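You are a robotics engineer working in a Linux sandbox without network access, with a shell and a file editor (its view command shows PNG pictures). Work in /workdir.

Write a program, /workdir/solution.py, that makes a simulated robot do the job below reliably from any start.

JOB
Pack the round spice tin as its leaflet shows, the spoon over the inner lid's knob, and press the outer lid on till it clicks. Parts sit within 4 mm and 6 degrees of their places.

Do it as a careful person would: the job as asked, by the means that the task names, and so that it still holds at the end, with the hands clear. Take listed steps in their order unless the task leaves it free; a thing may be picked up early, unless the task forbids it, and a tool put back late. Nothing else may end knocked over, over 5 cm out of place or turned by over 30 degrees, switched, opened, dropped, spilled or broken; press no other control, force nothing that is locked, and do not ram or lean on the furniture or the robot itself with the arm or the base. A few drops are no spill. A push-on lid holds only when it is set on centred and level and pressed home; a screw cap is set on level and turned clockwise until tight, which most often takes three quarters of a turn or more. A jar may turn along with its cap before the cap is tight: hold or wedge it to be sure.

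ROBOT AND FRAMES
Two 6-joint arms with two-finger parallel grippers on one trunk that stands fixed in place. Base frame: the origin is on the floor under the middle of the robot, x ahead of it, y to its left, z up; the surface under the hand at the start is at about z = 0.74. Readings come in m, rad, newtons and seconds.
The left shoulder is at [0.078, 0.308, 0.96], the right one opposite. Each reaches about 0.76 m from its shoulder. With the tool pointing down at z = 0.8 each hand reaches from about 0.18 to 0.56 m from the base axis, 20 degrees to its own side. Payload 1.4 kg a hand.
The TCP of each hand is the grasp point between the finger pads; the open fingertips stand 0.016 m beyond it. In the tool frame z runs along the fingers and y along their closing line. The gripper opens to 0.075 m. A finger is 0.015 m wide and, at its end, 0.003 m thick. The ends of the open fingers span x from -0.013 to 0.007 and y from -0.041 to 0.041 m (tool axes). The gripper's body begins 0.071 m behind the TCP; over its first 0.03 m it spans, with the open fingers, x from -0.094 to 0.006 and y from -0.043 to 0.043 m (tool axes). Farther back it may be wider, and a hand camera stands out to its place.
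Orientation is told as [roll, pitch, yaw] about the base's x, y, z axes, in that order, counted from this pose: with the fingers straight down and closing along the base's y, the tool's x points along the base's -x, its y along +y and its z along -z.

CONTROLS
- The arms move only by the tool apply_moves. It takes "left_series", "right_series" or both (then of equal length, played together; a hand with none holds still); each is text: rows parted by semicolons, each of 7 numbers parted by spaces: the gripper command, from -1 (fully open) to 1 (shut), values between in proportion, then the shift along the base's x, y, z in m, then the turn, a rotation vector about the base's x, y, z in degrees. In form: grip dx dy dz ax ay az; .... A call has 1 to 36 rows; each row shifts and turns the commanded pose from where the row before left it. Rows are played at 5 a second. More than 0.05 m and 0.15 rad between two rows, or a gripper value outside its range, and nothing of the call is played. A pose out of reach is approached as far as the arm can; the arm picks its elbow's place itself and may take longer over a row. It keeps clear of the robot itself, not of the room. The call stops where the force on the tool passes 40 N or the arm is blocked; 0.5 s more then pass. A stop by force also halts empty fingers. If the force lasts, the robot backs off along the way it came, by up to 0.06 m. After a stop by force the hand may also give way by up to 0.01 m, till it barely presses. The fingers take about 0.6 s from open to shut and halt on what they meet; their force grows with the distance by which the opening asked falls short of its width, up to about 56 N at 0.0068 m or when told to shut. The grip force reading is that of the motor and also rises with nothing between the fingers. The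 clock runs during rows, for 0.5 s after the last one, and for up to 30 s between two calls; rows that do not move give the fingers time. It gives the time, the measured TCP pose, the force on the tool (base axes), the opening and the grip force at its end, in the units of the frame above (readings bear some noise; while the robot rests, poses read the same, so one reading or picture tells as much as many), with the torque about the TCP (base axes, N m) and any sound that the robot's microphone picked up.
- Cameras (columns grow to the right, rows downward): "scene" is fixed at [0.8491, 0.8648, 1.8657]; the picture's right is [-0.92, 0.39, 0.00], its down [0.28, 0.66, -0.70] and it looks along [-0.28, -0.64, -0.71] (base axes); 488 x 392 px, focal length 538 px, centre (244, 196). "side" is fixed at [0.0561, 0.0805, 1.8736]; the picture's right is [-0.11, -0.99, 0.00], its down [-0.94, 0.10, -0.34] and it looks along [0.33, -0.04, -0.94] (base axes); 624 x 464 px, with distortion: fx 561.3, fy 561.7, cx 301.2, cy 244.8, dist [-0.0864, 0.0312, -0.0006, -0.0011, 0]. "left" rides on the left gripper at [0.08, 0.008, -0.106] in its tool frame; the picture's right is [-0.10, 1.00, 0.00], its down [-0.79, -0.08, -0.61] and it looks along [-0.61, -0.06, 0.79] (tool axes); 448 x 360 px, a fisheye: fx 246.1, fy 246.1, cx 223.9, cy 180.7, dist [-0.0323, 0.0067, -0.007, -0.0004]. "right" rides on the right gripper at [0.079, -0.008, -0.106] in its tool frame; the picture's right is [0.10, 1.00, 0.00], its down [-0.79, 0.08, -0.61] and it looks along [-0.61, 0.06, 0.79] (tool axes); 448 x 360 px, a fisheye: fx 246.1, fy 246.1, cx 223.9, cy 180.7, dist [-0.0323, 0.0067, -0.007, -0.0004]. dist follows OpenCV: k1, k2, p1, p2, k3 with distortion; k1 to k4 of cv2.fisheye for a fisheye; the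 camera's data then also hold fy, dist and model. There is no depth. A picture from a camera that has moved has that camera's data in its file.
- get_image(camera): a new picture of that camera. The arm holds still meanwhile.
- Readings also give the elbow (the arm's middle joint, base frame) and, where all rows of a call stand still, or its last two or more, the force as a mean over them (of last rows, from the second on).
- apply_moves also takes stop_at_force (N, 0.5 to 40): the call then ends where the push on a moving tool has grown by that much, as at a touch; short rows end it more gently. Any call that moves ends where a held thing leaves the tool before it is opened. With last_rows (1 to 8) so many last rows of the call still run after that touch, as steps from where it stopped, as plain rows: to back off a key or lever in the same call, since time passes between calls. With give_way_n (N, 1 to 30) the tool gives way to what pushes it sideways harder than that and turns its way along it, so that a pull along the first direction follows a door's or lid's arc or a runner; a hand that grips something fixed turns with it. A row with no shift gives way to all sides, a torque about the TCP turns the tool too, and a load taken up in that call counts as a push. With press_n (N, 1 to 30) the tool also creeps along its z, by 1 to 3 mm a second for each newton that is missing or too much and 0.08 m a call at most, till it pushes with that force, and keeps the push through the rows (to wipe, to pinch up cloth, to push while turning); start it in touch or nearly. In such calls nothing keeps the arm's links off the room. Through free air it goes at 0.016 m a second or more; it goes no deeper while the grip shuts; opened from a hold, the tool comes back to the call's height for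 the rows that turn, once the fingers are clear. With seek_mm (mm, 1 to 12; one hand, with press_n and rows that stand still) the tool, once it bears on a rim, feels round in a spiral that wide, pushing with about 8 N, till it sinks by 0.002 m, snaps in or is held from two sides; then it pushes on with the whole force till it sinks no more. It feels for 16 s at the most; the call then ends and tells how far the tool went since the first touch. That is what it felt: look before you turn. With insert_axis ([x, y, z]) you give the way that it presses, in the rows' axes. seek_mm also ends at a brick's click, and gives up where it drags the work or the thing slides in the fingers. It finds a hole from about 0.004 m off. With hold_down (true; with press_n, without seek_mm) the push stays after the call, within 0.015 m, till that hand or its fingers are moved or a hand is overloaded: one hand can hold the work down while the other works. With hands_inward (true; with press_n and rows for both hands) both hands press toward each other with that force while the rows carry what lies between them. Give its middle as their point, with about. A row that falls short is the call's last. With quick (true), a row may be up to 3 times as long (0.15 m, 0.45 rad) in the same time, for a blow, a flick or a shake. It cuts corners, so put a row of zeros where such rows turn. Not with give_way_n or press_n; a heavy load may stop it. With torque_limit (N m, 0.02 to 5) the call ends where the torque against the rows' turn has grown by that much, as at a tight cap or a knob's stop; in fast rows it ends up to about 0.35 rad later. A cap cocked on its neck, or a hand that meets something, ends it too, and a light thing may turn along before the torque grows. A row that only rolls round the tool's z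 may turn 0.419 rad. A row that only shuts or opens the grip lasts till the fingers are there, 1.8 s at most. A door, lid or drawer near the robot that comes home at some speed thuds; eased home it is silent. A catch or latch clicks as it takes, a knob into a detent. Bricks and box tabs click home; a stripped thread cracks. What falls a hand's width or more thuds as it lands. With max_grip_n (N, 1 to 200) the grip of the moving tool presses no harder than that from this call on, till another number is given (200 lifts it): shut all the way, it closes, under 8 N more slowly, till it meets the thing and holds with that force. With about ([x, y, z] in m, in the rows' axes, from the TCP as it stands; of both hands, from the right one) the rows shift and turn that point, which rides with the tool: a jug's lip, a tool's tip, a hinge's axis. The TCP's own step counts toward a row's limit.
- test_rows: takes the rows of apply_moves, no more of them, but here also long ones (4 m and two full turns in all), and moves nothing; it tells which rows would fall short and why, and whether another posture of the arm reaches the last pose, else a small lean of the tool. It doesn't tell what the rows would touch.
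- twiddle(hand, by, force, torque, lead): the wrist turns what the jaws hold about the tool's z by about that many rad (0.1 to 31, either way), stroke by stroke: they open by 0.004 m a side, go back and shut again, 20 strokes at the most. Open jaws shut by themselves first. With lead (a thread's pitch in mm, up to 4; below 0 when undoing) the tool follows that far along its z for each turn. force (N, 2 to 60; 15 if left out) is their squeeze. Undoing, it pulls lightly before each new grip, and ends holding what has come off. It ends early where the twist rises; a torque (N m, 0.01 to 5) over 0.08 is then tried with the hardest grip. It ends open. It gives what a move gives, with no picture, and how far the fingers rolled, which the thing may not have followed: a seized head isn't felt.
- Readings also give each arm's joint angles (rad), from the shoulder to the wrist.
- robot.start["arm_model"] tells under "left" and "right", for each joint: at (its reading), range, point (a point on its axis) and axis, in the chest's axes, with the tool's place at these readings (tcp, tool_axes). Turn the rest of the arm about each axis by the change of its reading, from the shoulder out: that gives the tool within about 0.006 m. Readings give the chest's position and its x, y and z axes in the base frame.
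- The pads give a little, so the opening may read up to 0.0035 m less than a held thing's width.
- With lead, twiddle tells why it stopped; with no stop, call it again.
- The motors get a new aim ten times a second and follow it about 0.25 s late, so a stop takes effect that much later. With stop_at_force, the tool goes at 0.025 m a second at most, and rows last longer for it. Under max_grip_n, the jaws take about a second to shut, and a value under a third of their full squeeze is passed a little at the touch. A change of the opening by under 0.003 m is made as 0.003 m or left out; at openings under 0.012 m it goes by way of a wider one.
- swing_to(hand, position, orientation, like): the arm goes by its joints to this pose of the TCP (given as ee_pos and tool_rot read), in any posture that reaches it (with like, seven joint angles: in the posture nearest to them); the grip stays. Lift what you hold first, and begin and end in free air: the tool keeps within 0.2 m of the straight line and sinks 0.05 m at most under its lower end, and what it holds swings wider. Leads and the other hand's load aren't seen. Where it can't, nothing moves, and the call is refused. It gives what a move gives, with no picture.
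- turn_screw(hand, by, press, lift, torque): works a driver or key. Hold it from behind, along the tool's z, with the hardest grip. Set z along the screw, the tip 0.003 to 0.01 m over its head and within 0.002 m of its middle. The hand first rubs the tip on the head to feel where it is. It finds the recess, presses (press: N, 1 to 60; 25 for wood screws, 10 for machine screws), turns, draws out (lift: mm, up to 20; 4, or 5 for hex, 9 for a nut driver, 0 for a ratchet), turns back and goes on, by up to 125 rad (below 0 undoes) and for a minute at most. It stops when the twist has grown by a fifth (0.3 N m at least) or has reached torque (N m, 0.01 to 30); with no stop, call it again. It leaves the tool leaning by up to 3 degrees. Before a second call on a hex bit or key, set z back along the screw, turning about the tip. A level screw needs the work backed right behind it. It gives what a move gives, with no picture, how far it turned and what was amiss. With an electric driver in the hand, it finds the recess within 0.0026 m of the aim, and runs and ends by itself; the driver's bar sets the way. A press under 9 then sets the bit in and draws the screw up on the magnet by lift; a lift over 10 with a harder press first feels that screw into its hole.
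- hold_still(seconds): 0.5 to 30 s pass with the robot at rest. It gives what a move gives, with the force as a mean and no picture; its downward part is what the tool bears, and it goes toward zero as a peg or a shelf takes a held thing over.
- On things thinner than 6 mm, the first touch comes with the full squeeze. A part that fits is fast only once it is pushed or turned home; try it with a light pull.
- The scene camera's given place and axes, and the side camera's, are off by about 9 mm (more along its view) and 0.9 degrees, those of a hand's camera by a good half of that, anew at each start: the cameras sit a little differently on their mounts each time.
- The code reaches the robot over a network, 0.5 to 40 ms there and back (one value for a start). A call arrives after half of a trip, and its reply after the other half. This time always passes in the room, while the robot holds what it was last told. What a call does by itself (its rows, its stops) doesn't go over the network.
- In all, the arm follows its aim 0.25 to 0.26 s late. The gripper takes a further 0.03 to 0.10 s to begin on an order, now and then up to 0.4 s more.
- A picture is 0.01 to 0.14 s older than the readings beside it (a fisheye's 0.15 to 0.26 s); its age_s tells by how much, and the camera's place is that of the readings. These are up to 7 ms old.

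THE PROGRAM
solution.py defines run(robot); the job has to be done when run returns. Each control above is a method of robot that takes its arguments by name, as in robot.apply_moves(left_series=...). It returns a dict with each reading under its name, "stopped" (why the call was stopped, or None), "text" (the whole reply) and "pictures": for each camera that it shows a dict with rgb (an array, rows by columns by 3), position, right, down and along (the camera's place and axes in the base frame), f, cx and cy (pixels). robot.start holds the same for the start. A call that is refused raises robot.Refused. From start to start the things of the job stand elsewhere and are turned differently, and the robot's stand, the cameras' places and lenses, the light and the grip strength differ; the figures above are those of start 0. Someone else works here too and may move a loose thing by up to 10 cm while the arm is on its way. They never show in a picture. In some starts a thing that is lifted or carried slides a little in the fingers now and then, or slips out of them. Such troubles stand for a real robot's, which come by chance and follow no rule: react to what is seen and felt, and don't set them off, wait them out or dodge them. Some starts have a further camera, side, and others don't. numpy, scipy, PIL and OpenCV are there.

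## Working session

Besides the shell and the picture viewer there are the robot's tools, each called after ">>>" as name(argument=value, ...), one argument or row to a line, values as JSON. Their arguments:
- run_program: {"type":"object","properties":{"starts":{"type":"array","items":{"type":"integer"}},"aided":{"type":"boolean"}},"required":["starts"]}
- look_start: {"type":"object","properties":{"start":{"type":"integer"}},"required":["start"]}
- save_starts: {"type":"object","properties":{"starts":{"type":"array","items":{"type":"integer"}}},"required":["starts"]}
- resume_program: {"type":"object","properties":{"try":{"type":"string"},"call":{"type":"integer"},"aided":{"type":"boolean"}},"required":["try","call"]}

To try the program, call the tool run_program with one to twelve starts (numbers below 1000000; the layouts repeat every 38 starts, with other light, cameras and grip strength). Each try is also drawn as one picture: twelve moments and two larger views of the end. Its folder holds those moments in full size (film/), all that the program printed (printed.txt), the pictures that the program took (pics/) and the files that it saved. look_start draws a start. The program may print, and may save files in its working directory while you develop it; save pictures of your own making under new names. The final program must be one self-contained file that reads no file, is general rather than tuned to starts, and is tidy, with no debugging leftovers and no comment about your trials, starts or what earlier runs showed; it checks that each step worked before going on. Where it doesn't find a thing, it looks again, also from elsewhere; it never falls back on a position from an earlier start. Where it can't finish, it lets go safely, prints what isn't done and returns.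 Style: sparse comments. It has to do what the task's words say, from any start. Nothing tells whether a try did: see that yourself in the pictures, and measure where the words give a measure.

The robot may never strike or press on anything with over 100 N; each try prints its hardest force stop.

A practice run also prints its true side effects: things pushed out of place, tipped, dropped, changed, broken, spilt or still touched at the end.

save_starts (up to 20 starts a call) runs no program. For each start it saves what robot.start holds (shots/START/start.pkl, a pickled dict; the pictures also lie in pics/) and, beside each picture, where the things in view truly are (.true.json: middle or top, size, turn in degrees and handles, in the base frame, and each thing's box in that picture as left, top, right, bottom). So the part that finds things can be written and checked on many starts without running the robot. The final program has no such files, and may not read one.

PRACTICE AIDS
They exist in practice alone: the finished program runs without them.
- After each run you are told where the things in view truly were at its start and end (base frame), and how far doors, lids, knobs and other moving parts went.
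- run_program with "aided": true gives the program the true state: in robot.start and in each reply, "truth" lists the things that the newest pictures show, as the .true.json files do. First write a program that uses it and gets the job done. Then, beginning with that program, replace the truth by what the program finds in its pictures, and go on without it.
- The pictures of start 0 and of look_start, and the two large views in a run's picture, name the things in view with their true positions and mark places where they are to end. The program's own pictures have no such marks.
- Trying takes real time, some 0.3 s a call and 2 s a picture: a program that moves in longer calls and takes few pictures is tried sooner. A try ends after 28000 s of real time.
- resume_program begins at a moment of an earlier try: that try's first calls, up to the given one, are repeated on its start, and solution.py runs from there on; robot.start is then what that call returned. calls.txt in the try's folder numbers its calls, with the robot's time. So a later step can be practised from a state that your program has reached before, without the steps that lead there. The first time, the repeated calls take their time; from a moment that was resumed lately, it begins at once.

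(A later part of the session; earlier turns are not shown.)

```bash
cd /workdir; cat src/50_view.py src/55_scene.py
```

```text
# ---------------------------------------------------------------- looking

BEAM_FRONT, BEAM_BOTTOM, BEAM_TOP = 0.169, 0.802, 0.862


def in_sight(picture, camera, points, things):
    """Which points (base frame) a picture from this camera pose can show."""
    C = camera.into(points)
    clear = picture.shows(picture.pixels(C)) & (C[:, 2] > 0.01)
    share = np.clip((BEAM_TOP - points[:, 2]) / np.maximum(camera.p[2] - points[:, 2], 1e-3), 0, 1)
    clear &= points[:, 0] + share * (camera.p[0] - points[:, 0]) > BEAM_FRONT
    for thing in things:
        if thing.known and clear.any():
            clear &= ~thing.hides(points, camera.p)
    return clear


def peaks(points, votes, least, apart, most):
    """Indices of the best votes, no two of them closer than apart."""
    votes, best = votes.copy(), []
    while len(best) < most and len(votes) and votes.max() > least:
        best.append(int(votes.argmax()))
        votes[np.linalg.norm(points - points[best[-1]], axis=1) < apart] = -1
    return best


class View:
    """One picture of a hand's camera, and the fit of the things' outlines to it."""

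    def __init__(self, arm, picture, things):
        self.arm, self.picture, self.things, self.belief = arm, picture, things, arm.belief
        picture.cover_gripper(arm.mount, arm.width)
        self.match, self.share, self.camera = {}, {}, arm.pose @ arm.mount

    def parts(self, things):
        """The pieces of the things' outlines that are in sight."""
        parts, camera = [], self.camera
        for thing in things:
            if thing.known:
                pose, facing, shown = thing.pose, 0, 0
                others = [t for t in self.things if t is not thing and not t.doubted]
                for outline in thing.outlines:
                    faces = outline.faces(pose.into(camera.p))
                    clear = faces & in_sight(self.picture, camera, pose.out(outline.points), others)
                    facing, shown = facing + faces.sum() * outline.tells, shown + clear.sum() * outline.tells
                    if clear.sum() >= 6:
                        parts.append((thing, outline.only(clear)))
                self.share[thing] = shown / max(facing, 1)
        return parts

    def fit(self, parts, start=None, widest=12.0):
        i = self.belief.index(dict.fromkeys(self.arm.keys + [key for thing, _ in parts for key in thing.keys]))
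        things = list(dict.fromkeys(thing for thing, _ in parts))

        def poses(x):
            values = self.belief.values(i, x)
            camera = (self.arm.pose_at(values) @ self.arm.mount).inv()
            seen = {thing: camera @ thing.pose_at(values) for thing in things}
            return [seen[thing] for thing, _ in parts]

        fit = Fit(self.picture, [outline for _, outline in parts], poses, self.belief.mean[i],
                  self.belief.covariance[np.ix_(i, i)], None if start is None else start[i], widest)
        fit.index, fit.state = i, self.belief.mean.copy()
        fit.state[i] = fit.x
        fit.matches, fit.weakest, order = {}, {}, np.argsort(-fit.found / (fit.seen + 4))
        for thing in things:
            best = [k for k in order if parts[k][0] is thing and parts[k][1].tells][:thing.shape.telling]
            fit.matches[thing] = fit.found[best].sum() / max(fit.seen[best].sum(), 12)
            fit.weakest[thing] = min(fit.match[best], default=0.0)
        return fit

    def guesses(self, parts, key):
        """States to start a fit from, where the slot key is too uncertain for the fit to find its way."""
        i = self.belief.slots[key]
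        root = np.linalg.cholesky(self.belief.covariance[np.ix_(i, i)])
        draws = np.random.default_rng(0).normal(0, 1.3, (3000, len(i))) @ root.T
        votes = np.zeros(len(draws))

        def seen(thing, change):
            values = self.belief.values(i, self.belief[key] + change)
            return (self.arm.pose_at(values) @ self.arm.mount).inv() @ thing.pose_at(values)

        for thing in dict.fromkeys(thing for thing, _ in parts if key in thing.keys + self.arm.keys):
            here, outlines = seen(thing, 0.0), [outline for t, outline in parts if t is thing]
            twists = draws @ np.array([twist_between(here, seen(thing, step)) for step in np.eye(len(i)) * 1e-4]) * 1e4
            R = Rotation.from_rotvec(twists[:, 3:]).as_matrix() @ here.R
            votes += edge_votes(self.picture, outlines, here.p + twists[:, :3], R, 2.0)
        states = np.tile(self.belief.mean, (3, 1))
        states[:, i] += draws[np.argsort(-votes)[:3]]
        return states

    def learn(self, things, unsure=None, widest=12.0):
        """Fit what is in sight of these things, and take over what the outlines that match tell."""
        parts = self.parts(things)
        if not parts:
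            return
        fits = [self.fit(parts, None, widest)]
        fits += [self.fit(parts, start, 6) for start in (self.guesses(parts, unsure) if unsure else [])]
        fit = max(fits, key=lambda f: f.found.sum() - 0.3 * f.strain)
        self.match.update(fit.matches)
        good = [part for part, match in zip(parts, fit.match) if match > 0.35 and self.confirms(part[0])]
        if good:
            fit = self.fit(good, fit.state, 2)
            self.belief.condition(fit.index, fit.x, fit.covariance)
            self.camera = self.arm.pose @ self.arm.mount

    def confirms(self, thing):
        return self.match.get(thing, 0.0) > 0.45

    def misses(self, thing):
        """The thing should show well and does not."""
        if thing not in self.match or self.confirms(thing):
            return False
        eye = self.camera.p - thing.pose.out(thing.shape.height * UP)
        return self.share[thing] > 0.4 and norm(eye) < 0.42 and unit(eye)[2] > 0.3

    def refit(self, thing, spread):
        """Look for a thing that has shifted by about this spread."""
        kept = self.belief.mean.copy(), self.belief.covariance.copy(), self.match.get(thing, 0.0), self.camera
        thing.loosen(spread)
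        self.learn([thing], thing.name)
        if self.match.get(thing, 0.0) < max(0.6, kept[2] + 0.15):
            self.belief.mean, self.belief.covariance, self.match[thing], self.camera = kept

    def places(self, step, z=TABLE):
        """A grid of the places on the table that the picture shows well enough."""
        camera = self.camera
        x, y = np.meshgrid(np.arange(0.16, 0.86, step), np.arange(-0.60, 0.38, step))
        points = np.stack([x.ravel(), y.ravel(), np.full(x.size, z)], 1)
        ray = camera.p - points
        points = points[(np.linalg.norm(ray, axis=1) < 0.48) & (unit(ray)[:, 2] > 0.58)]
        return points[in_sight(self.picture, camera, points + 0.02 * UP, [])]

    def ground(self, C, z):
        """Where the ray through a point in the camera's frame meets the height z."""
        camera = self.camera
        ray = camera.R @ C
        return camera.p + ray * (z - camera.p[2]) / ray[2]

    def votes(self, outlines, places, yaws, blur):
        camera = self.camera
        R = camera.R.T @ Rotation.from_rotvec(np.multiply.outer(yaws, UP)).as_matrix()
        return edge_votes(self.picture, outlines, camera.into(places), R, blur)

    def colours(self, pose, points):
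        """The colour features of points on a thing, against those of the table around it."""
        def logs(local):
            uv = self.picture.pixels(self.camera.into(pose.out(local)))
            return np.log(sample(self.picture.smooth, uv) + 6) @ FEATURES, self.picture.shows(uv)

        table, shown = logs(np.vstack([circle(r, 0.0, 36) for r in (0.06, 0.09, 0.12)]))
        return logs(points)[0] - np.median(table[shown] if shown.any() else table, axis=0)

    def likeness(self, colour):
        """For each pixel: how like it is to this colour, which is counted against the table's."""
        features, places = np.log(self.picture.smooth + 6) @ FEATURES, self.places(0.02)
        places = places[(places[:, 0] < 0.6) & in_sight(self.picture, self.camera, places, self.things)]
        table = np.median(sample(features, self.picture.pixels(self.camera.into(places))), 0) if len(places) else 0.0
        return np.exp(-(((features - table - colour) / [0.7, 0.42, 0.35]) ** 2).sum(-1))

    def support(self, shape, p, R, blur):
        """How well the edges and colours show a fallen thing, for many poses at once."""
        p, R = self.camera.into(p), self.camera.R.T @ R
        votes = edge_votes(self.picture, shape.fallen, p, R, blur, turning=True) * (1 + blur) / 2
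        return votes + sum(weight * patch_votes(self.picture, patch, self.likeness(colour), p, R)
                           for patch, colour, weight in shape.patches)

    def brightness(self, points):
        """That of the darker ones among these points."""
        return np.percentile(sample(self.picture.smooth, self.picture.pixels(self.camera.into(points))).sum(-1), 25)

    def spice_colour(self, pose):
        return np.median(self.colours(pose, np.vstack([circle(r, CUP_HEIGHT, 12) for r in (0.006, 0.013, 0.019)])), 0)

    def shows_spoon(self, pose):
        """Handle and bowl stand out from the table, which shows through the ring."""
        brass = np.vstack([np.linspace([0.015, 0, 0.007], [0.038, 0, 0.007], 8), circle(0.005, 0.012, 8) + [BOWL, 0, 0]])
        brass, hole = (np.linalg.norm(self.colours(pose, points) * [0.5, 1, 1], axis=1)
                       for points in (brass, circle(0.002, 0.004, 6)))
        return np.percentile(brass, 20) > max(0.2, np.median(hole))

# ---------------------------------------------------------------- finding things

NAMES = ["tin", *SPICES, "inner lid", "spoon", "outer lid"]
COLOUR_SPREAD = np.array([0.25, 0.12, 0.08])


def colour_distances(colour):
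    return {name: norm((usual - colour) / COLOUR_SPREAD) for name, (usual, _) in SPICES.items()}


class Scene:
    """Finds the things in the hands' pictures and keeps track of them."""

    def __init__(self, robot):
        self.robot, self.belief = robot, Belief()
        self.arms = {hand: Arm(robot, self.belief, hand) for hand in SIDE}
        self.tin, self.inner, self.outer, self.spoon, self.leaflet, self.trial = (
            Thing(self.belief, name, shape) for name, shape in (
                ("tin", TIN), ("inner lid", INNER_LID), ("outer lid", OUTER_LID), ("spoon", SPOON),
                ("leaflet", LEAFLET), ("trial", TIN)))
        self.things, self.cups = [self.tin, self.inner, self.outer, self.spoon], []
        self.spices, self.last_places, self.numbers, self.leaflet_votes = {}, {}, itertools.count(1), 0.0
        self.pictures = {hand: Picture(robot.start["pictures"][hand]) for hand in SIDE}

    def named(self, name):
        return self.spices.get(name) or next((thing for thing in self.things if thing.name == name), None)

    def get(self, name):
        """The thing of this name, if it is known where it is."""
        thing = self.named(name)
        return thing if thing and thing.known and (thing.carrier or not thing.doubted) else None

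    def picture(self, arm):
        self.pictures[arm.hand] = Picture(self.robot.get_image(camera=arm.hand)["pictures"][arm.hand])
        return self.pictures[arm.hand]

    def look(self, arm, search=False):
        picture = self.picture(arm)
        view = View(arm, picture, self.things)
        unsure = arm.hand if self.belief.spread(arm.hand)[3:5].max() > 0.03 else None
        if self.spoon.known and self.belief.spread("spoon")[5] > 0.06:
            unsure = unsure or "spoon"
        view.learn(self.things, unsure)
        for thing in sorted(self.things, key=lambda t: t is not self.tin):
            if thing is arm.load and view.match.get(thing, 1) < 0.55:
                view.refit(thing, slack(0.004, 0.004, 0.1, 0.15))
            elif view.misses(thing):
                view.refit(thing, slack(0.005, yaw=0.15 * self.shows_yaw(thing)))
            if view.confirms(thing) or view.misses(thing):
                thing.doubted = view.misses(thing)
                thing.sightings = 0 if thing.doubted else thing.sightings + (view.match[thing] > 0.6)
        if search or any(thing.known and thing.doubted and not thing.carrier for thing in self.things):
            self.find_discs(view)
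            self.find_cups(view)
            self.find_spoon(view)
        for cup in self.cups:
            eye = cup.pose.into(view.camera.p) - CUP_HEIGHT * UP
            plain = unit(eye)[2] > 0.55 and norm(eye) > 0.17 and not cup.carrier and not cup.fallen
            if plain and view.confirms(cup) and view.share[cup] > 0.8:
                cup.colours.append((view.spice_colour(cup.pose), view.match[cup] / norm(eye) ** 2))
        self.name_cups()
        self.last_places.update({name: self.get(name).xy for name in NAMES if self.get(name)})
        return view

    def grasped(self, arm, thing, grip):
        pose, across = thing.pose, arm.pose.R[:, 1]
        if thing.shape is not SPOON:
            ahead = unit(np.cross(across, pose.R[:, 2]))
            pose = Pose(pose.p, np.stack([ahead, across, np.cross(ahead, across)], 1))
        shift = across * arm.pose.into(pose.out(grip.point))[1]
        thing.put(pose.moved(-shift), [0.0015, 0.001, 0.0015, 0.02, 0.03, 0.15 * (thing.shape is SPOON) + 1e-5],
                  arm, thing.fallen)
        arm.load, arm.held_width = thing, arm.width

    def released(self, arm, z, carrier):
        thing, pose, arm.load = arm.load, arm.load.pose, None
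        spread = slack(0.0015 + 0.015 * tilt(pose.R), 0.0004, 0.003, 0.1 * (thing.shape is SPOON))
        thing.put(Pose(at(pose.p, z), rz(bearing(pose.R[:, 0]))), spread, carrier)

    def lose(self, thing):
        for name in filter(lambda name: self.named(name) is thing, NAMES):
            self.last_places[name] = thing.xy
            self.spices.pop(name, None)
        thing.rest = thing.carrier = None
        if thing in self.cups:
            self.forget(thing)

    def in_tin(self, xy):
        return self.tin.known and norm(xy - self.tin.xy) < TIN.radius

    def shows_yaw(self, thing):
        return thing.shape is SPOON or any(t.carrier is thing and norm(t.rest.p[:2]) > 0.02 for t in self.things)

    def anywhere(self, thing):
        return slack(0.1, 0.0003, 0.002, 0.3 * self.shows_yaw(thing))

    def wanted(self, view, thing):
        return not thing.carrier and not view.confirms(thing)

    def vacant(self, view, xy, radius):
        """No thing that the picture confirms, or that is being used, stands in the way."""
        return all(norm(t.pose.out(np.array([x, 0, 0]))[:2] - xy) > r + radius - 0.012
                   for t in self.things if t.known and not self.wanted(view, t) and not isinstance(t.carrier, Arm)
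                   for x, r, _, _ in t.shape.solids)

    def attempt(self, view, shape, pose, reach, share=0.5):
        """How well a thing of this shape fits near the pose, if that share of it is in sight."""
        self.trial.shape = shape
        self.trial.put(pose, self.anywhere(self.trial))
        parts = view.parts([self.trial])
        if view.share[self.trial] < share or len(parts) < shape.telling:
            return 0.0
        fit = view.fit(parts, None, reach)
        return (fit.matches[self.trial] + fit.weakest[self.trial]) / 2 - 0.01 * max(fit.strain - 8, 0)

    def accept(self, view, thing, pose, reach):
        thing.put(pose, self.anywhere(thing))
        view.learn([thing], None, reach)
        thing.doubted, thing.sightings = not view.confirms(thing), 1

    def find_discs(self, view):
        for _ in range(3):
            places, trials = view.places(0.006), []
            discs = [thing for thing in (self.tin, self.inner, self.outer) if self.wanted(view, thing)]
            tops = {thing: thing.shape.outlines[0].points[0, 2] * UP for thing in discs}
            for disc in discs if len(places) else ():
                votes = view.votes([disc.shape.outlines[0].only(np.s_[::3])], places, 0.0, 3.0)
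                for ray in view.camera.into(places[peaks(places, votes, 0.08, 0.05, 3)] + tops[disc]):
                    poses = {thing: Pose(view.ground(ray, TABLE + top[2]) - top) for thing, top in tops.items()}
                    trials += [(self.attempt(view, thing.shape, pose, 12), thing, pose)
                               for thing, pose in poses.items() if self.vacant(view, pose.p[:2], 0.085)]
            match, thing, pose = max(trials, key=lambda trial: trial[0], default=(0, None, None))
            if match < 0.7:
                return
            self.accept(view, thing, pose, 12)

    def find_cups(self, view):
        places = view.places(0.003)
        votes = view.votes([round_outline(0.027, 0.042, 20)], places, 0.0, 1.2)
        for ray in view.camera.into(places[peaks(places, votes, 0.22, 0.04, 12)] + CUP_HEIGHT * UP):
            floor = TABLE + FLOOR * self.in_tin(view.ground(ray, TABLE + CUP_HEIGHT)[:2])
            pose, behind = Pose(at(view.ground(ray, floor + CUP_HEIGHT), floor)), view.ground(ray, floor)
            if not self.vacant(view, pose.p[:2], 0.028):
                continue
            # The foot of a cup behind can look like a rim.
            needed = 0.68 if self.vacant(view, behind[:2], 0.028) else 0.85
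            colour = view.spice_colour(pose)
            name, distance = min(colour_distances(colour).items(), key=lambda item: item[1])
            if distance < 4 and self.attempt(view, CUPS[name], pose, 4, 0.6) > needed:
                for old in [c for c in self.cups if self.wanted(view, c) and norm(c.xy - pose.p[:2]) < 0.04]:
                    self.forget(old)
                self.accept(view, self.new_cup(name, colour), pose, 4)

    def new_cup(self, name, colour):
        cup = Thing(self.belief, f"cup {next(self.numbers)}", CUPS[name])
        cup.colours.append((colour, 1.0))
        self.cups.append(cup)
        self.things.append(cup)
        return cup

    def forget(self, cup):
        self.cups.remove(cup)
        self.things.remove(cup)

    def name_cups(self):
        """Give each spice that is still on the table the cup that suits its colour best."""
        used = {name: cup for name, cup in self.spices.items() if cup.carrier}
        cups = [cup for cup in self.cups if not cup.carrier]
        names = [name for name in SPICES if name not in used]
        cost = np.zeros((len(cups), len(names)))
        for row, cup in zip(cost, cups):
            colours, weights = zip(*cup.colours)
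            distance = colour_distances(np.average(colours, 0, weights))
            row[:] = [min(distance[name], 5) ** 2 + 8 / (1 + cup.sightings) for name in names]
        self.spices = {**used, **{names[j]: cups[i] for i, j in zip(*linear_sum_assignment(cost)) if cost[i, j] < 25}}
        for name, cup in self.spices.items():
            cup.shape = CUPS[name]
        for cup in cups:
            if cup.doubted and cup not in self.spices.values():
                self.forget(cup)

    def find_spoon(self, view):
        places = view.places(0.0025)
        if not self.wanted(view, self.spoon) or not len(places):
            return
        votes = view.votes([round_outline(0.0135, 0.011, 14)], places, 0.0, 1.2)
        ends = [places[k] for k in peaks(places, votes, 0.15, 0.012, 40) if self.vacant(view, places[k, :2], 0.02)]
        if not ends:
            return
        yaws = np.tile(np.radians(np.arange(0, 360, 3.0)), 2 * len(ends))
        rings = np.repeat(ends, 240, 0)
        rings[:, :2] -= along(yaws).T * np.tile(np.repeat([0.0, BOWL], 120), len(ends))[:, None]
        votes = view.votes([SPOON.outlines[k].only(np.s_[::2]) for k in (0, 2, 4, 5)], rings, yaws, 1.2)
        poses = [Pose(rings[k], rz(yaws[k])) for k in peaks(rings, votes, 0.15, 0.02, 3)]
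        poses += [pose @ Pose([BOWL, 0, 0], rz(np.pi)) for pose in poses[:1]]
        match, pose = max([(self.attempt(view, SPOON, pose, 4, 0.92), pose) for pose in poses
                           if view.shows_spoon(pose)], key=lambda trial: trial[0], default=(0, None))
        if match > 0.55:
            self.accept(view, self.spoon, pose, 4)

    def find_fallen(self, views, name, xy, reach):
        """The support and the pose, lying or propped up near xy, that these pictures show best."""
        shape, random = CUPS.get(name) or self.named(name).shape, np.random.default_rng(0)
        n, middle = int(4000 + reach ** 2 * 1.2e6), shape.hull.mean(0)
        standing = [t for t in self.things if t.known and (t.carrier or not t.doubted) and t is not self.named(name)]
        cups = np.reshape([t.hull.mean(0) for t in standing if t in self.cups], (-1, 3))
        # Each guess holds the middle's x and y, the height above the table, the lean about x and y, and the yaw.
        leans = random.uniform(0, 0.5, n)
        if name in SPICES:
            leans = np.where(np.arange(n) % 2, random.uniform(0, 1.9, n), random.choice([1.52] * 7 + [np.pi], n))
        guesses = np.c_[xy + (reach * np.sqrt(random.random(n)) * along(random.uniform(0, 2 * np.pi, n))).T,
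                        random.uniform(0, 0.06, n) * (np.arange(n) % 2),
                        (leans * along(random.uniform(0, 2 * np.pi, n))).T, random.uniform(0, 2 * np.pi, n)]
        for blur, kept, spread in ((3.5, 500, 1), (2.5, 150, 0.5), (1.5, 60, 0.25), (1.0, 1, 0)):
            propped = sum(np.linalg.norm(guesses[:, :2] - t.xy, axis=1) < t.shape.radius + shape.radius / 2 for t in standing)
            guesses[:, 2] = np.maximum(guesses[:, 2], 0) * (propped > 0)
            R = (Rotation.from_rotvec(guesses[:, [3, 4, 5]] * [1, 1, 0]) * Rotation.from_rotvec(guesses[:, 5:] * UP)).as_matrix()
            middles = np.c_[guesses[:, :2], TABLE + guesses[:, 2] - ((shape.hull - middle) @ R[:, 2].T).min(0)]
            votes = np.mean([view.support(shape, middles - R @ middle, R, blur) for view in views], 0)
            votes[(np.linalg.norm(middles[:, None] - cups, axis=2) < 0.036).any(1)] = -1
            best = np.argsort(-votes)[:kept]
            guesses = np.repeat(guesses[best], 6000 // kept, 0)
            guesses += random.normal(0, spread, guesses.shape) * [0.005, 0.005, 0.005, 0.2, 0.2, 0.2]
        return votes[best[0]], Pose(middles[best[0]] - R[best[0]] @ middle, R[best[0]])

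    def accept_fallen(self, views, name, pose):
        thing = self.named(name) or self.spices.setdefault(name, self.new_cup(name, SPICES[name][0]))
        if name in SPICES:
            # The ends of a cup have the same outline, but its mouth lies in the shade.
            def brightness(pose):
                view = max(views, key=lambda view: unit(pose.into(view.camera.p))[2])
                return view.brightness(pose.out(np.vstack([circle(r, CUP_HEIGHT, 12) for r in (0.008, 0.018)])))

            flipped = pose @ Pose(0.043 * UP, rx(np.pi))
            pose = min(pose, flipped, key=brightness) if abs(pose.R[2, 2]) < 0.4 else pose
        thing.put(pose, slack(0.002, 0.002, 0.05, 0.05 * (thing.shape is SPOON)), fallen=True)
        thing.doubted, thing.sightings = False, 2

    def find_leaflet(self, view):
        x, y, yaws = (a.ravel() for a in np.meshgrid(np.arange(0.5, 0.85, 0.008), np.arange(-0.3, 0.3, 0.012),
                                                     np.arange(-0.45, 0.46, 0.04)))
        places = np.stack([x, y, np.full(len(x), TABLE)], 1)
        votes = self.leaflet_votes = self.leaflet_votes + view.votes(LEAFLET.outlines, places, yaws, 2.5)
        if votes.max() > 0.12:
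            self.leaflet.put(Pose(places[votes.argmax()], rz(yaws[votes.argmax()])), slack())
```

```bash
cd /workdir; cat src/60_plan.py src/70_job.py
```

```text
# ---------------------------------------------------------------- planning

WORK_EDGE = 0.39
TRAVEL_HEIGHT = 0.072
PITCHES = np.radians([-20, -10, 0, 8, 15, 20, 25, 30, 35, 40, 45, 50, 56])
HEADINGS = np.radians(np.arange(-110, 111, 10))
RELAY_COST = 3.0

Carry = collections.namedtuple("Carry", "cost arm grip pitch turned yaw spot")
NO_CARRY = Carry(np.inf, *[None] * 6)


def hand_points(opening):
    z = -np.sort(-np.r_[np.arange(0.016, -0.024, -0.004), np.linspace(-0.024, -0.062, 6)])
    front, back, thickness = (np.interp(-z, -FINGER_SECTIONS[:, 0], FINGER_SECTIONS[:, k]) for k in (1, 2, 3))
    finger = np.vstack([np.c_[front + k * (back - front), opening / 2 + outer * thickness, z]
                        for k, outer in ((0, 0), (0, 1), (0.5, 1), (1, 1))])
    return np.vstack([finger, finger * [1, -1, 1], HAND_BODY])


class Room:
    """What stands in a hand's way, each thing taken as solid down to the table."""

    def __init__(self, scene, without=None):
        things = [t for t in scene.things if t.known and t is not without and not isinstance(t.carrier, Arm)
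                  and (t.carrier or t is scene.tin or not t.doubted)]
        self.solids = np.array([[*t.pose.out(np.array([x, 0, top])), radius, t.shape is TIN]
                                for t in things for x, radius, _, top in t.shape.solids]).reshape(-1, 5)
        self.leaflet = scene.leaflet.pose if scene.leaflet.known else None

    def clearance(self, points, centre=None):
        """The least gap around each set of points; about a centre inside the tin, that is hollow."""
        x, y, z = np.moveaxis(points, -1, 0)
        gap = np.minimum(np.maximum(x - BEAM_FRONT, z - BEAM_TOP), np.maximum(WORK_EDGE - y, z - TABLE - 0.06))
        for *middle, top, radius, hollow in self.solids:
            across = np.hypot(x - middle[0], y - middle[1]) - radius
            if hollow and centre is not None and norm(centre - middle) < radius:
                across = -across - 0.002
            gap = np.minimum(gap, np.maximum(across, z - top))
        if self.leaflet:
            x, y, z = np.moveaxis(self.leaflet.into(points), -1, 0)
            slope = (z * LEAFLET_DEPTH - x * LEAFLET_HEIGHT) / np.hypot(LEAFLET_DEPTH, LEAFLET_HEIGHT)
            gap = np.minimum(gap, np.max([np.abs(y) - LEAFLET_HALF, slope, z - LEAFLET_HEIGHT], 0) - 0.008)
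        return gap.min(-1)

    def gaps(self, poses, points, centre=None):
        return self.clearance(np.array([pose.out(points) for pose in poses]), centre)


def ways(arm, room, pose, grips, fine=False):
    """The cost and the turn of each way to hold a thing at this pose. Round things count the best turn alone."""
    outward, best = bearing(pose.p - shoulder(arm.hand)), {}
    for grip in grips:
        holds = []
        for pitch, turned in itertools.product(PITCHES, outward + HEADINGS if grip.turns is None else grip.turns):
            tool = pose @ grip.hold(turned, pitch)
            cost = arm.strain(tool) + ((pitch - 0.15) / (0.25 if fine else 0.5)) ** 2
            if cost < np.inf and grip.pitches[0] < pitch < grip.pitches[1]:
                holds.append((cost + arm.strain(tool.moved(TRAVEL_HEIGHT * UP)) / 2, pitch, turned, tool))
        if holds:
            points = hand_points(grip.width + 0.005 if fine else grip.opening)
            gaps = room.gaps([tool for *_, tool in holds], points, pose.p[:2])
            for (cost, pitch, turned, _), gap in zip(holds, gaps + (0.006 if fine else 0.0)):
                cost += 30 * np.exp(-gap / 0.003) + 2 * np.exp(-gap / 0.012) + grip.cost
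                key = grip, pitch, None if grip.turns is None else turned
                if gap > 0.002 and cost < best.get(key, (np.inf,))[0]:
                    best[key] = cost, turned
    return best


def link(arm, here, there, goal, spot=None):
    """The cheapest carry between two sets of ways."""
    carries = [Carry(here[key][0] + there[key][0], arm, key[0], key[1], here[key][1],
                     bearing(goal.R[:, 0]) + (there[key][1] if key[2] is None else 0.0), spot)
               for key in here if key in there]
    return min(carries, key=lambda carry: carry.cost, default=NO_CARRY)


def free_spots(room, thing, arm, count):
    """Roomy places on the table that this arm and the right one reach with ease."""
    x, y = np.meshgrid(np.arange(0.27, 0.58, 0.015), np.arange(-0.44, 0.24, 0.015))
    places = np.stack([x.ravel(), y.ravel(), np.full(x.size, TABLE)], 1)
    gap = room.clearance(places[:, None] + circle(min(thing.shape.radius, 0.095), 0.0, 16))
    stretch = sum((np.linalg.norm((places - shoulder(hand))[:, :2], axis=1) - 0.38) ** 2 for hand in {arm.hand, "right"})
    votes = np.where(gap > 0.015, 10 + np.minimum(gap, 0.06) / 0.02 - stretch / 0.01, -1)
    return places[peaks(places, votes, 0, 0.05, count)]


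def plan_carry(scene, thing, goal):
    """How to bring a thing to its goal in the tin: at once with the right hand, or by way of a free spot."""
    right, room, shape = scene.arms["right"], Room(scene, thing), thing.shape
    packed = scene.in_tin(thing.xy)
    at_goal = ways(right, room, goal, shape.grips[:1], fine=True)
    here = {arm: ways(arm, room, thing.frame, shape.grips, packed) for arm in scene.arms.values()}
    best = link(right, here[right], at_goal, goal)
    for arm in here:
        if min([cost for cost, _ in here[arm].values()], default=np.inf) + RELAY_COST > best.cost:
            continue
        for spot in free_spots(room, thing, arm, 4):
            outward = bearing(spot - shoulder("right"))
            for yaw in outward + np.radians([0, 45, -45, 90, -90]) if shape is SPOON else [0.0]:
                pose = Pose(spot - at(along(yaw) * BOWL / 2 * (shape is SPOON), 0), rz(yaw))
                first = link(arm, here[arm], ways(arm, room, pose, shape.grips), pose, pose.p)
                second = link(right, ways(right, room, pose, shape.grips[:1]), at_goal, goal)
                if first.cost + second.cost + RELAY_COST < best.cost:
                    best = first._replace(cost=first.cost + second.cost + RELAY_COST)
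    if best.cost == np.inf:
        raise Trouble("no hand can get at it")
    return best


def plan_rescue(scene, thing):
    """How to take a thing that has fallen, so that it can be stood up, or at least be turned part of the way."""
    room, pose, best = Room(scene, thing), thing.pose, NO_CARRY
    grips = thing.shape.grips + SIDE_GRIPS * (thing in scene.cups)
    for arm, grip in itertools.product(scene.arms.values(), grips):
        turns = bearing(pose.R[2]) + np.radians(np.arange(0, 360, 10)) if grip.turns is None else grip.turns
        points = hand_points(min(grip.opening, grip.width + 0.012))
        for turned, pitch in itertools.product(turns, np.radians(np.arange(-150, 210, 10))):
            tool = pose @ grip.hold(turned, pitch)
            lean, left_over = tilt(-tool.R), max(0, pitch - 0.8, -pitch - 0.4)
            cost = grip.cost + (lean / 0.5) ** 2 + (tool.R[2, 1] / 0.25) ** 2 + 30 * min(left_over, 1) ** 2 + 5 * left_over
            if lean < 1.05 and grip.pitches[0] < pitch < grip.pitches[1] and cost < best.cost:
                gap = min(room.gaps([tool], points, pose.p[:2])[0], 3 * (tool.out(points)[:, 2].min() - TABLE))
                cost += arm.strain(tool) + arm.strain(tool.moved(TRAVEL_HEIGHT * UP)) / 2 + 15 * np.exp(-gap / 0.003)
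                if gap > -0.006 and cost < best.cost:
                    best = Carry(cost, arm, grip, pitch, turned, None, None)
    if best is NO_CARRY:
        raise Trouble("no hand can get at it where it fell")
    return best


def plan_rest(scene, arm):
    """The pose in which to set the load down on a free spot, as upright as the arm allows."""
    room, local, points, best = Room(scene), arm.load.local, hand_points(OPEN), (np.inf, None)
    for spot in free_spots(room, arm.load, arm, 5):
        for heading, pitch in itertools.product(bearing(spot - shoulder(arm.hand)) + HEADINGS[1::2], [-0.9, -0.7, -0.5, *PITCHES]):
            rest = Pose(spot, tool_axes(heading, pitch) @ local.R)
            rest = rest.moved((TABLE - rest.out(arm.load.shape.hull)[:, 2].min()) * UP)
            tool = rest @ local.inv()
            cost = arm.strain(tool) + arm.strain(tool.moved(TRAVEL_HEIGHT * UP)) / 2 + (tilt(rest.R) / 0.15) ** 2
            if cost < best[0] and room.gaps([tool], points)[0] > 0.008:
                best = cost, rest
    if best[1] is None:
        raise Trouble("there is no free spot to set it down")
    return best[1]


def ways_between(arm, a, b):
    """Poses to pass: none, one drawn in toward the robot, or those that the joints pass on their own."""
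    straight = line(arm.hand, a, b, 0.02)
    middle = straight[(len(straight) - 1) // 2]
    inward = at(np.array([0.40, -0.15 * SIDE[arm.hand]]) - middle.p[:2], 0)
    joints = np.linspace(arm.joints_for(a), arm.joints_for(b), 7)[1:-1]
    return [[], [middle.moved(0.4 * inward)], [middle.moved(inward)],
            [arm.true_pose(q, 0.0, arm.belief[arm.hand]) for q in joints]]


def plan_route(scene, arm, goal):
    """Poses that lead to the goal: straight up, over all that stands about, and straight down."""
    points, room, best = hand_points(arm.width), Room(scene), (-np.inf, None)
    if arm.load:
        points = np.vstack([points, arm.pose.into(arm.load.hull)])
    enough = np.clip(room.gaps([arm.pose, goal], points).min() - 0.002, 0.004, 0.013)
    for height in TABLE + TRAVEL_HEIGHT + np.array([0, 0.02, 0.05, 0.09, 0.13]):
        a, b = (pose.moved(max(0, height - pose.out(points)[:, 2].min()) * UP) for pose in (arm.pose, goal))
        for passed in ways_between(arm, a, b):
            path = [pose for start, end in zip([a, *passed], [*passed, b]) for pose in line(arm.hand, start, end, 0.02)]
            over_table = [pose.out(points)[:, 2].min() - TABLE - 0.03 for pose in path]
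            short = np.array([max(0.0, 0.02 - arm.leeway(pose)[1].min()) for pose in path])
            gap = min(0.013, (np.minimum(room.gaps(path, points), over_table) - 0.25 * short).min())
            if gap > 0 and gap - 0.1 * short.max() > best[0] + 0.001:
                best = gap - 0.1 * short.max(), [a, *passed, b, goal]
            if best[0] >= enough:
                return best[1]
    if best[1] is None:
        raise Trouble(f"there is no clear way for the {arm.hand} hand")
    return best[1]


def visible_share(scene, arm, tool, thing):
    return in_sight(scene.pictures[arm.hand], tool @ arm.mount, thing.hull, []).mean()


def plan_viewpoint(scene, arm, point, way):
    """A pose from which the camera sees the point from about this way, clear of the fingers; None if there is none."""
    room, points, outward, best = Room(scene), hand_points(OPEN), bearing(point - shoulder(arm.hand)), (np.inf, None)
    aims = 0.24 * unit(np.array([[0, -0.33, 1], [0, -0.55, 1], [0.5, -0.3, 1], [-0.5, -0.3, 1]]))
    for heading, pitch, aim in itertools.product(HEADINGS[1::2], np.radians([-15, 0, 12, 24, 36]), aims):
        R = tool_axes(outward + heading, pitch)
        tool = Pose(point - R @ arm.mount.out(aim), R)
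        tool = tool.moved(max(0.0, TABLE + 0.115 - tool.out(points)[:, 2].min()) * UP)
        cost = arm.strain(tool) + (pitch / 0.4) ** 2 + (norm(unit(tool.out(arm.mount.p) - point) - unit(way)) / 0.12) ** 2
        if cost < best[0] and room.gaps([tool], points)[0] > 0.02:
            shown = in_sight(scene.pictures[arm.hand], tool @ arm.mount, point + circle(0.04, 0.0, 12), [])
            best = min(best, (cost + 30 * (1 - shown.mean()), tool), key=lambda option: option[0])
    return best[1]

# ---------------------------------------------------------------- handling

PARK = {"right": Pose([0.28, -0.40, 0.98], tool_axes(-0.4)), "left": Pose([0.28, 0.43, 0.98], tool_axes(0.5))}
# Position, heading and pitch of the poses from which the hands look over the table.
VANTAGES = {"right": [(0.40, -0.25, 0.98, 0, 0), (0.29, -0.26, 0.99, 0, 0), (0.55, -0.35, 0.95, 0, 18),
                      (0.48, -0.14, 0.96, 25, 10), (0.31, -0.06, 0.99, 10, 0)],
            "left": [(0.30, 0.14, 0.99, -10, 0), (0.42, 0.16, 0.97, 0, 5), (0.55, 0.20, 0.95, 0, 22),
                     (0.46, 0.05, 0.95, -30, 15), (0.31, 0.03, 0.97, -70, 5)]}


class Handling:
    """Looking for, taking and setting down the things, each step checked by eye and by feel."""

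    def __init__(self, robot):
        self.scene = Scene(robot)
        self.tin, self.right = self.scene.tin, self.scene.arms["right"]
        self.random = np.random.default_rng(1)

    def park(self, arm):
        if norm(arm.pose.p - PARK[arm.hand].p) > 0.03:
            arm.travel(*plan_route(self.scene, arm, PARK[arm.hand]))

    def go(self, arm, pose):
        for other in self.scene.arms.values():
            if other is not arm:
                self.park(other)
        arm.travel(*plan_route(self.scene, arm, pose))

    def calibrate(self, arm):
        for attempt in range(4):
            mount, match = calibrate_mount(arm.hand, self.scene.pictures[arm.hand], arm.width)
            if match > 0.6:
                arm.mount = mount
                return
            x, y, z, heading, pitch = VANTAGES[arm.hand][attempt]
            self.go(arm, Pose([x, y, z], tool_axes(*np.radians([heading, pitch]))))
            self.scene.picture(arm)
        raise Trouble(f"the {arm.hand} camera does not show its fingers")

    def found(self, names):
        return all(thing and (thing.carrier or thing.sightings > 1) for thing in map(self.scene.get, names))

    def survey(self, names, thorough=False):
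        """Look over the whole table, from other poses each time round, till these things are found."""
        for scatter in (0.0 if thorough else 0.5, 1.0, 1.0):
            for hand, vantages in VANTAGES.items():
                arm = self.scene.arms[hand]
                for vantage in vantages:
                    if self.found(names) and not thorough:
                        return
                    x, y, z, heading, pitch = vantage + scatter * self.random.uniform(-1, 1, 5) * [0.04, 0.05, 0.02, 25, 4]
                    pose = Pose([x, y, z], tool_axes(*np.radians([heading, pitch])))
                    if arm.strain(pose) < np.inf and Room(self.scene).gaps([pose], hand_points(OPEN))[0] > 0.02:
                        self.go(arm, pose)
                        view = self.scene.look(arm, search=True)
                        if thorough:
                            self.scene.find_leaflet(view)
            thorough = False
        if not self.found(names):
            raise Trouble("not found: " + ", ".join(name for name in names if not self.found([name])))

    def inspect(self, arm, point, way=UP, search=False):
        pose = plan_viewpoint(self.scene, arm, point, way)
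        if pose:
            self.go(arm, pose)
            return self.scene.look(arm, search)

    def search_near(self, name, xy):
        """Look around a place from several sides, for the thing standing and then for it fallen."""
        arm, views = self.scene.arms["right" if xy[1] < 0.06 else "left"], []
        turned = self.random.uniform(0, 2 * np.pi)
        for way in (UP, *circle(0.5, 1.0, 3) @ rz(turned)):
            if self.found([name]):
                return
            views += filter(None, [self.inspect(arm, at(xy, TABLE + 0.03), way, search=True)])
        if self.found([name]) or name == "tin" or not views:
            return
        _, pose = self.scene.find_fallen(views, name, xy, 0.17)
        middle, axis = pose.out(0.02 * UP), at(along(bearing(pose.R[:, 2])), 0)
        views = list(filter(None, [self.inspect(arm, middle, way, search=True) for way in (UP + axis, UP - axis, UP)]))
        if views and not self.found([name]):
            support, pose = self.scene.find_fallen(views, name, middle[:2], 0.03)
            if support > 0.3:
                self.scene.accept_fallen(views, name, pose)

    def locate(self, name):
        """The thing of this name; if it is not where it was, look around there and then everywhere."""
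        if name in self.scene.last_places:
            self.search_near(name, self.scene.last_places[name])
        self.survey([name])
        return self.scene.get(name)

    def take(self, name, carry):
        arm, grip, thing = carry.arm, carry.grip, self.scene.get(name)
        planned, tight = thing.frame, self.scene.in_tin(thing.xy) and thing in self.scene.cups

        def grasp(height):
            return (thing.frame @ grip.hold(carry.turned, carry.pitch)).moved(height * UP)

        def check():
            self.scene.look(arm)
            moved = twist_between(planned, thing.frame)
            if self.scene.get(name) is not thing or norm(moved[:2]) > 0.012 or abs(moved[5]) > 0.2:
                raise Trouble("it is no longer where it was")

        arm.open(grip.width + 0.008 if tight else grip.opening)
        above = thing.hull[:, 2].max() - grasp(0.0).out(FINGERTIP)[2] + 0.008
        if visible_share(self.scene, arm, grasp(above + 0.04), thing) < 0.5:
            self.inspect(arm, thing.hull.mean(0))
        self.go(arm, grasp(above + 0.04))
        check()
        arm.move(grasp(above))
        check()
        arm.settle(grasp(above), 0.0012 if tight else 0.003, 0.005, 3)
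        arm.move(grasp(0.0))
        if arm.miss(grasp(0.0))[2] < -0.007 or not (arm.settle(grasp(0.0), 0.0025, 0.002) or norm(arm.miss(grasp(0.0))) < 0.005):
            raise Trouble("the fingers did not get around it")
        arm.shut(grip.force)
        if abs(arm.width - grip.width) > 0.0035:
            raise Trouble(f"the fingers closed to {arm.width * 1000:.0f} mm instead of on it")
        self.scene.grasped(arm, thing, grip)
        clear = max(0.0, BEAM_FRONT + 0.014 - thing.hull[:, 0].min())
        low = arm.pose.moved([clear, 0, 0.01])
        arm.move(low, low.moved(max(0.015, TABLE + TRAVEL_HEIGHT - 0.01 - thing.hull[:, 2].min()) * UP))
        self.watch(arm)

    def watch(self, arm):
        """See how the load sits in the fingers."""
        view = self.scene.look(arm)
        if view.misses(arm.load) and abs(arm.width - arm.held_width) > 0.0015:
            raise Trouble("it has shifted in the fingers")

    @staticmethod
    def holding(arm, pose):
        """The tool's pose that brings the load to this pose."""
        return pose @ arm.load.pose.inv() @ arm.pose

    def align(self, arm, goal, across):
        """Bring the load to its goal in the air, till a new picture shows it there."""
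        for _ in range(3):
            arm.settle(self.holding(arm, goal()), across, 0.0025)
            self.watch(arm)
            if norm((goal().p - arm.load.pose.p)[:2]) < 1.3 * across:
                return

    def pass_edge(self, arm, goal, edge, below, across):
        """Lower the load past an edge that is so high above its goal, to so far below that edge."""
        for attempt in range(7):
            scatter = 0.0012 * (attempt > 1) * along(2.4 * attempt)
            self.align(arm, lambda: goal().moved(at(scatter, edge + 0.005)), across)
            arm.move(self.holding(arm, goal().moved(at(scatter, edge - below))))
            if arm.load.pose.p[2] < goal().p[2] + edge - min(below / 2, 0.005):
                return
        raise Trouble("it does not go in")

    def land(self, arm, goal, across, look=True):
        """Go down the last millimetres till the load stands; returns how far above its goal it stays."""
        if look:
            arm.move(self.holding(arm, goal().moved(0.005 * UP)))
            self.watch(arm)
        for _ in range(3):
            arm.move(self.holding(arm, goal()))
            miss = goal().p - arm.load.pose.p
            if norm(miss[:2]) < across and miss[2] > -0.002:
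                break
        return -miss[2]

    def release(self, arm, z, carrier, play):
        arm.open(arm.width + play)
        self.scene.released(arm, z, carrier)
        arm.move(arm.pose.moved(0.015 * UP), arm.pose.moved(0.055 * UP), step=0.008)
        return self.scene.look(arm)

    def set_down(self, arm, spot):
        self.go(arm, self.holding(arm, spot.moved(0.055 * UP)))
        self.watch(arm)
        if Room(self.scene).clearance(spot.out(arm.load.shape.hull)) < 0.008:
            raise Trouble("the spot to set it down is taken")
        self.land(arm, lambda: spot, 0.01)
        self.release(arm, TABLE, None, 0.018)

    def nudge(self, cup, goal):
        """Slide a cup along the floor of the tin with the fingertips spread inside its rim."""
        arm, grip = self.right, Grip(0, CUP_HEIGHT - 0.006, 0.022, 0.022, 0)
        outward = bearing(cup.pose.p - shoulder(arm.hand))
        holds = [grip.hold(outward + turned, pitch) for turned in HEADINGS[6:-6] for pitch in PITCHES[2:8]]
        hold = min(holds, key=lambda hold: arm.strain(cup.frame @ hold) + 5 * (1 + hold.R[2, 2]))
        arm.open(grip.opening)
        self.go(arm, (cup.frame @ hold).moved(0.04 * UP))
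        self.scene.look(arm)
        arm.settle((cup.frame @ hold).moved(0.012 * UP), 0.003, 0.003)
        arm.settle(cup.frame @ hold, 0.0015, 0.0015, 3)
        arm.open(0.040)
        shift = at((goal().p - cup.pose.p)[:2], 0)
        cup.put(Pose(cup.pose.p + shift), slack(0.002, 0.0004, 0.003), self.tin)
        arm.settle((cup.frame @ hold).moved(0.0006 * unit(shift)), 0.0008, 0.003)
        arm.open(grip.opening)
        arm.move(arm.pose.moved(0.05 * UP))
        self.scene.look(arm)
```

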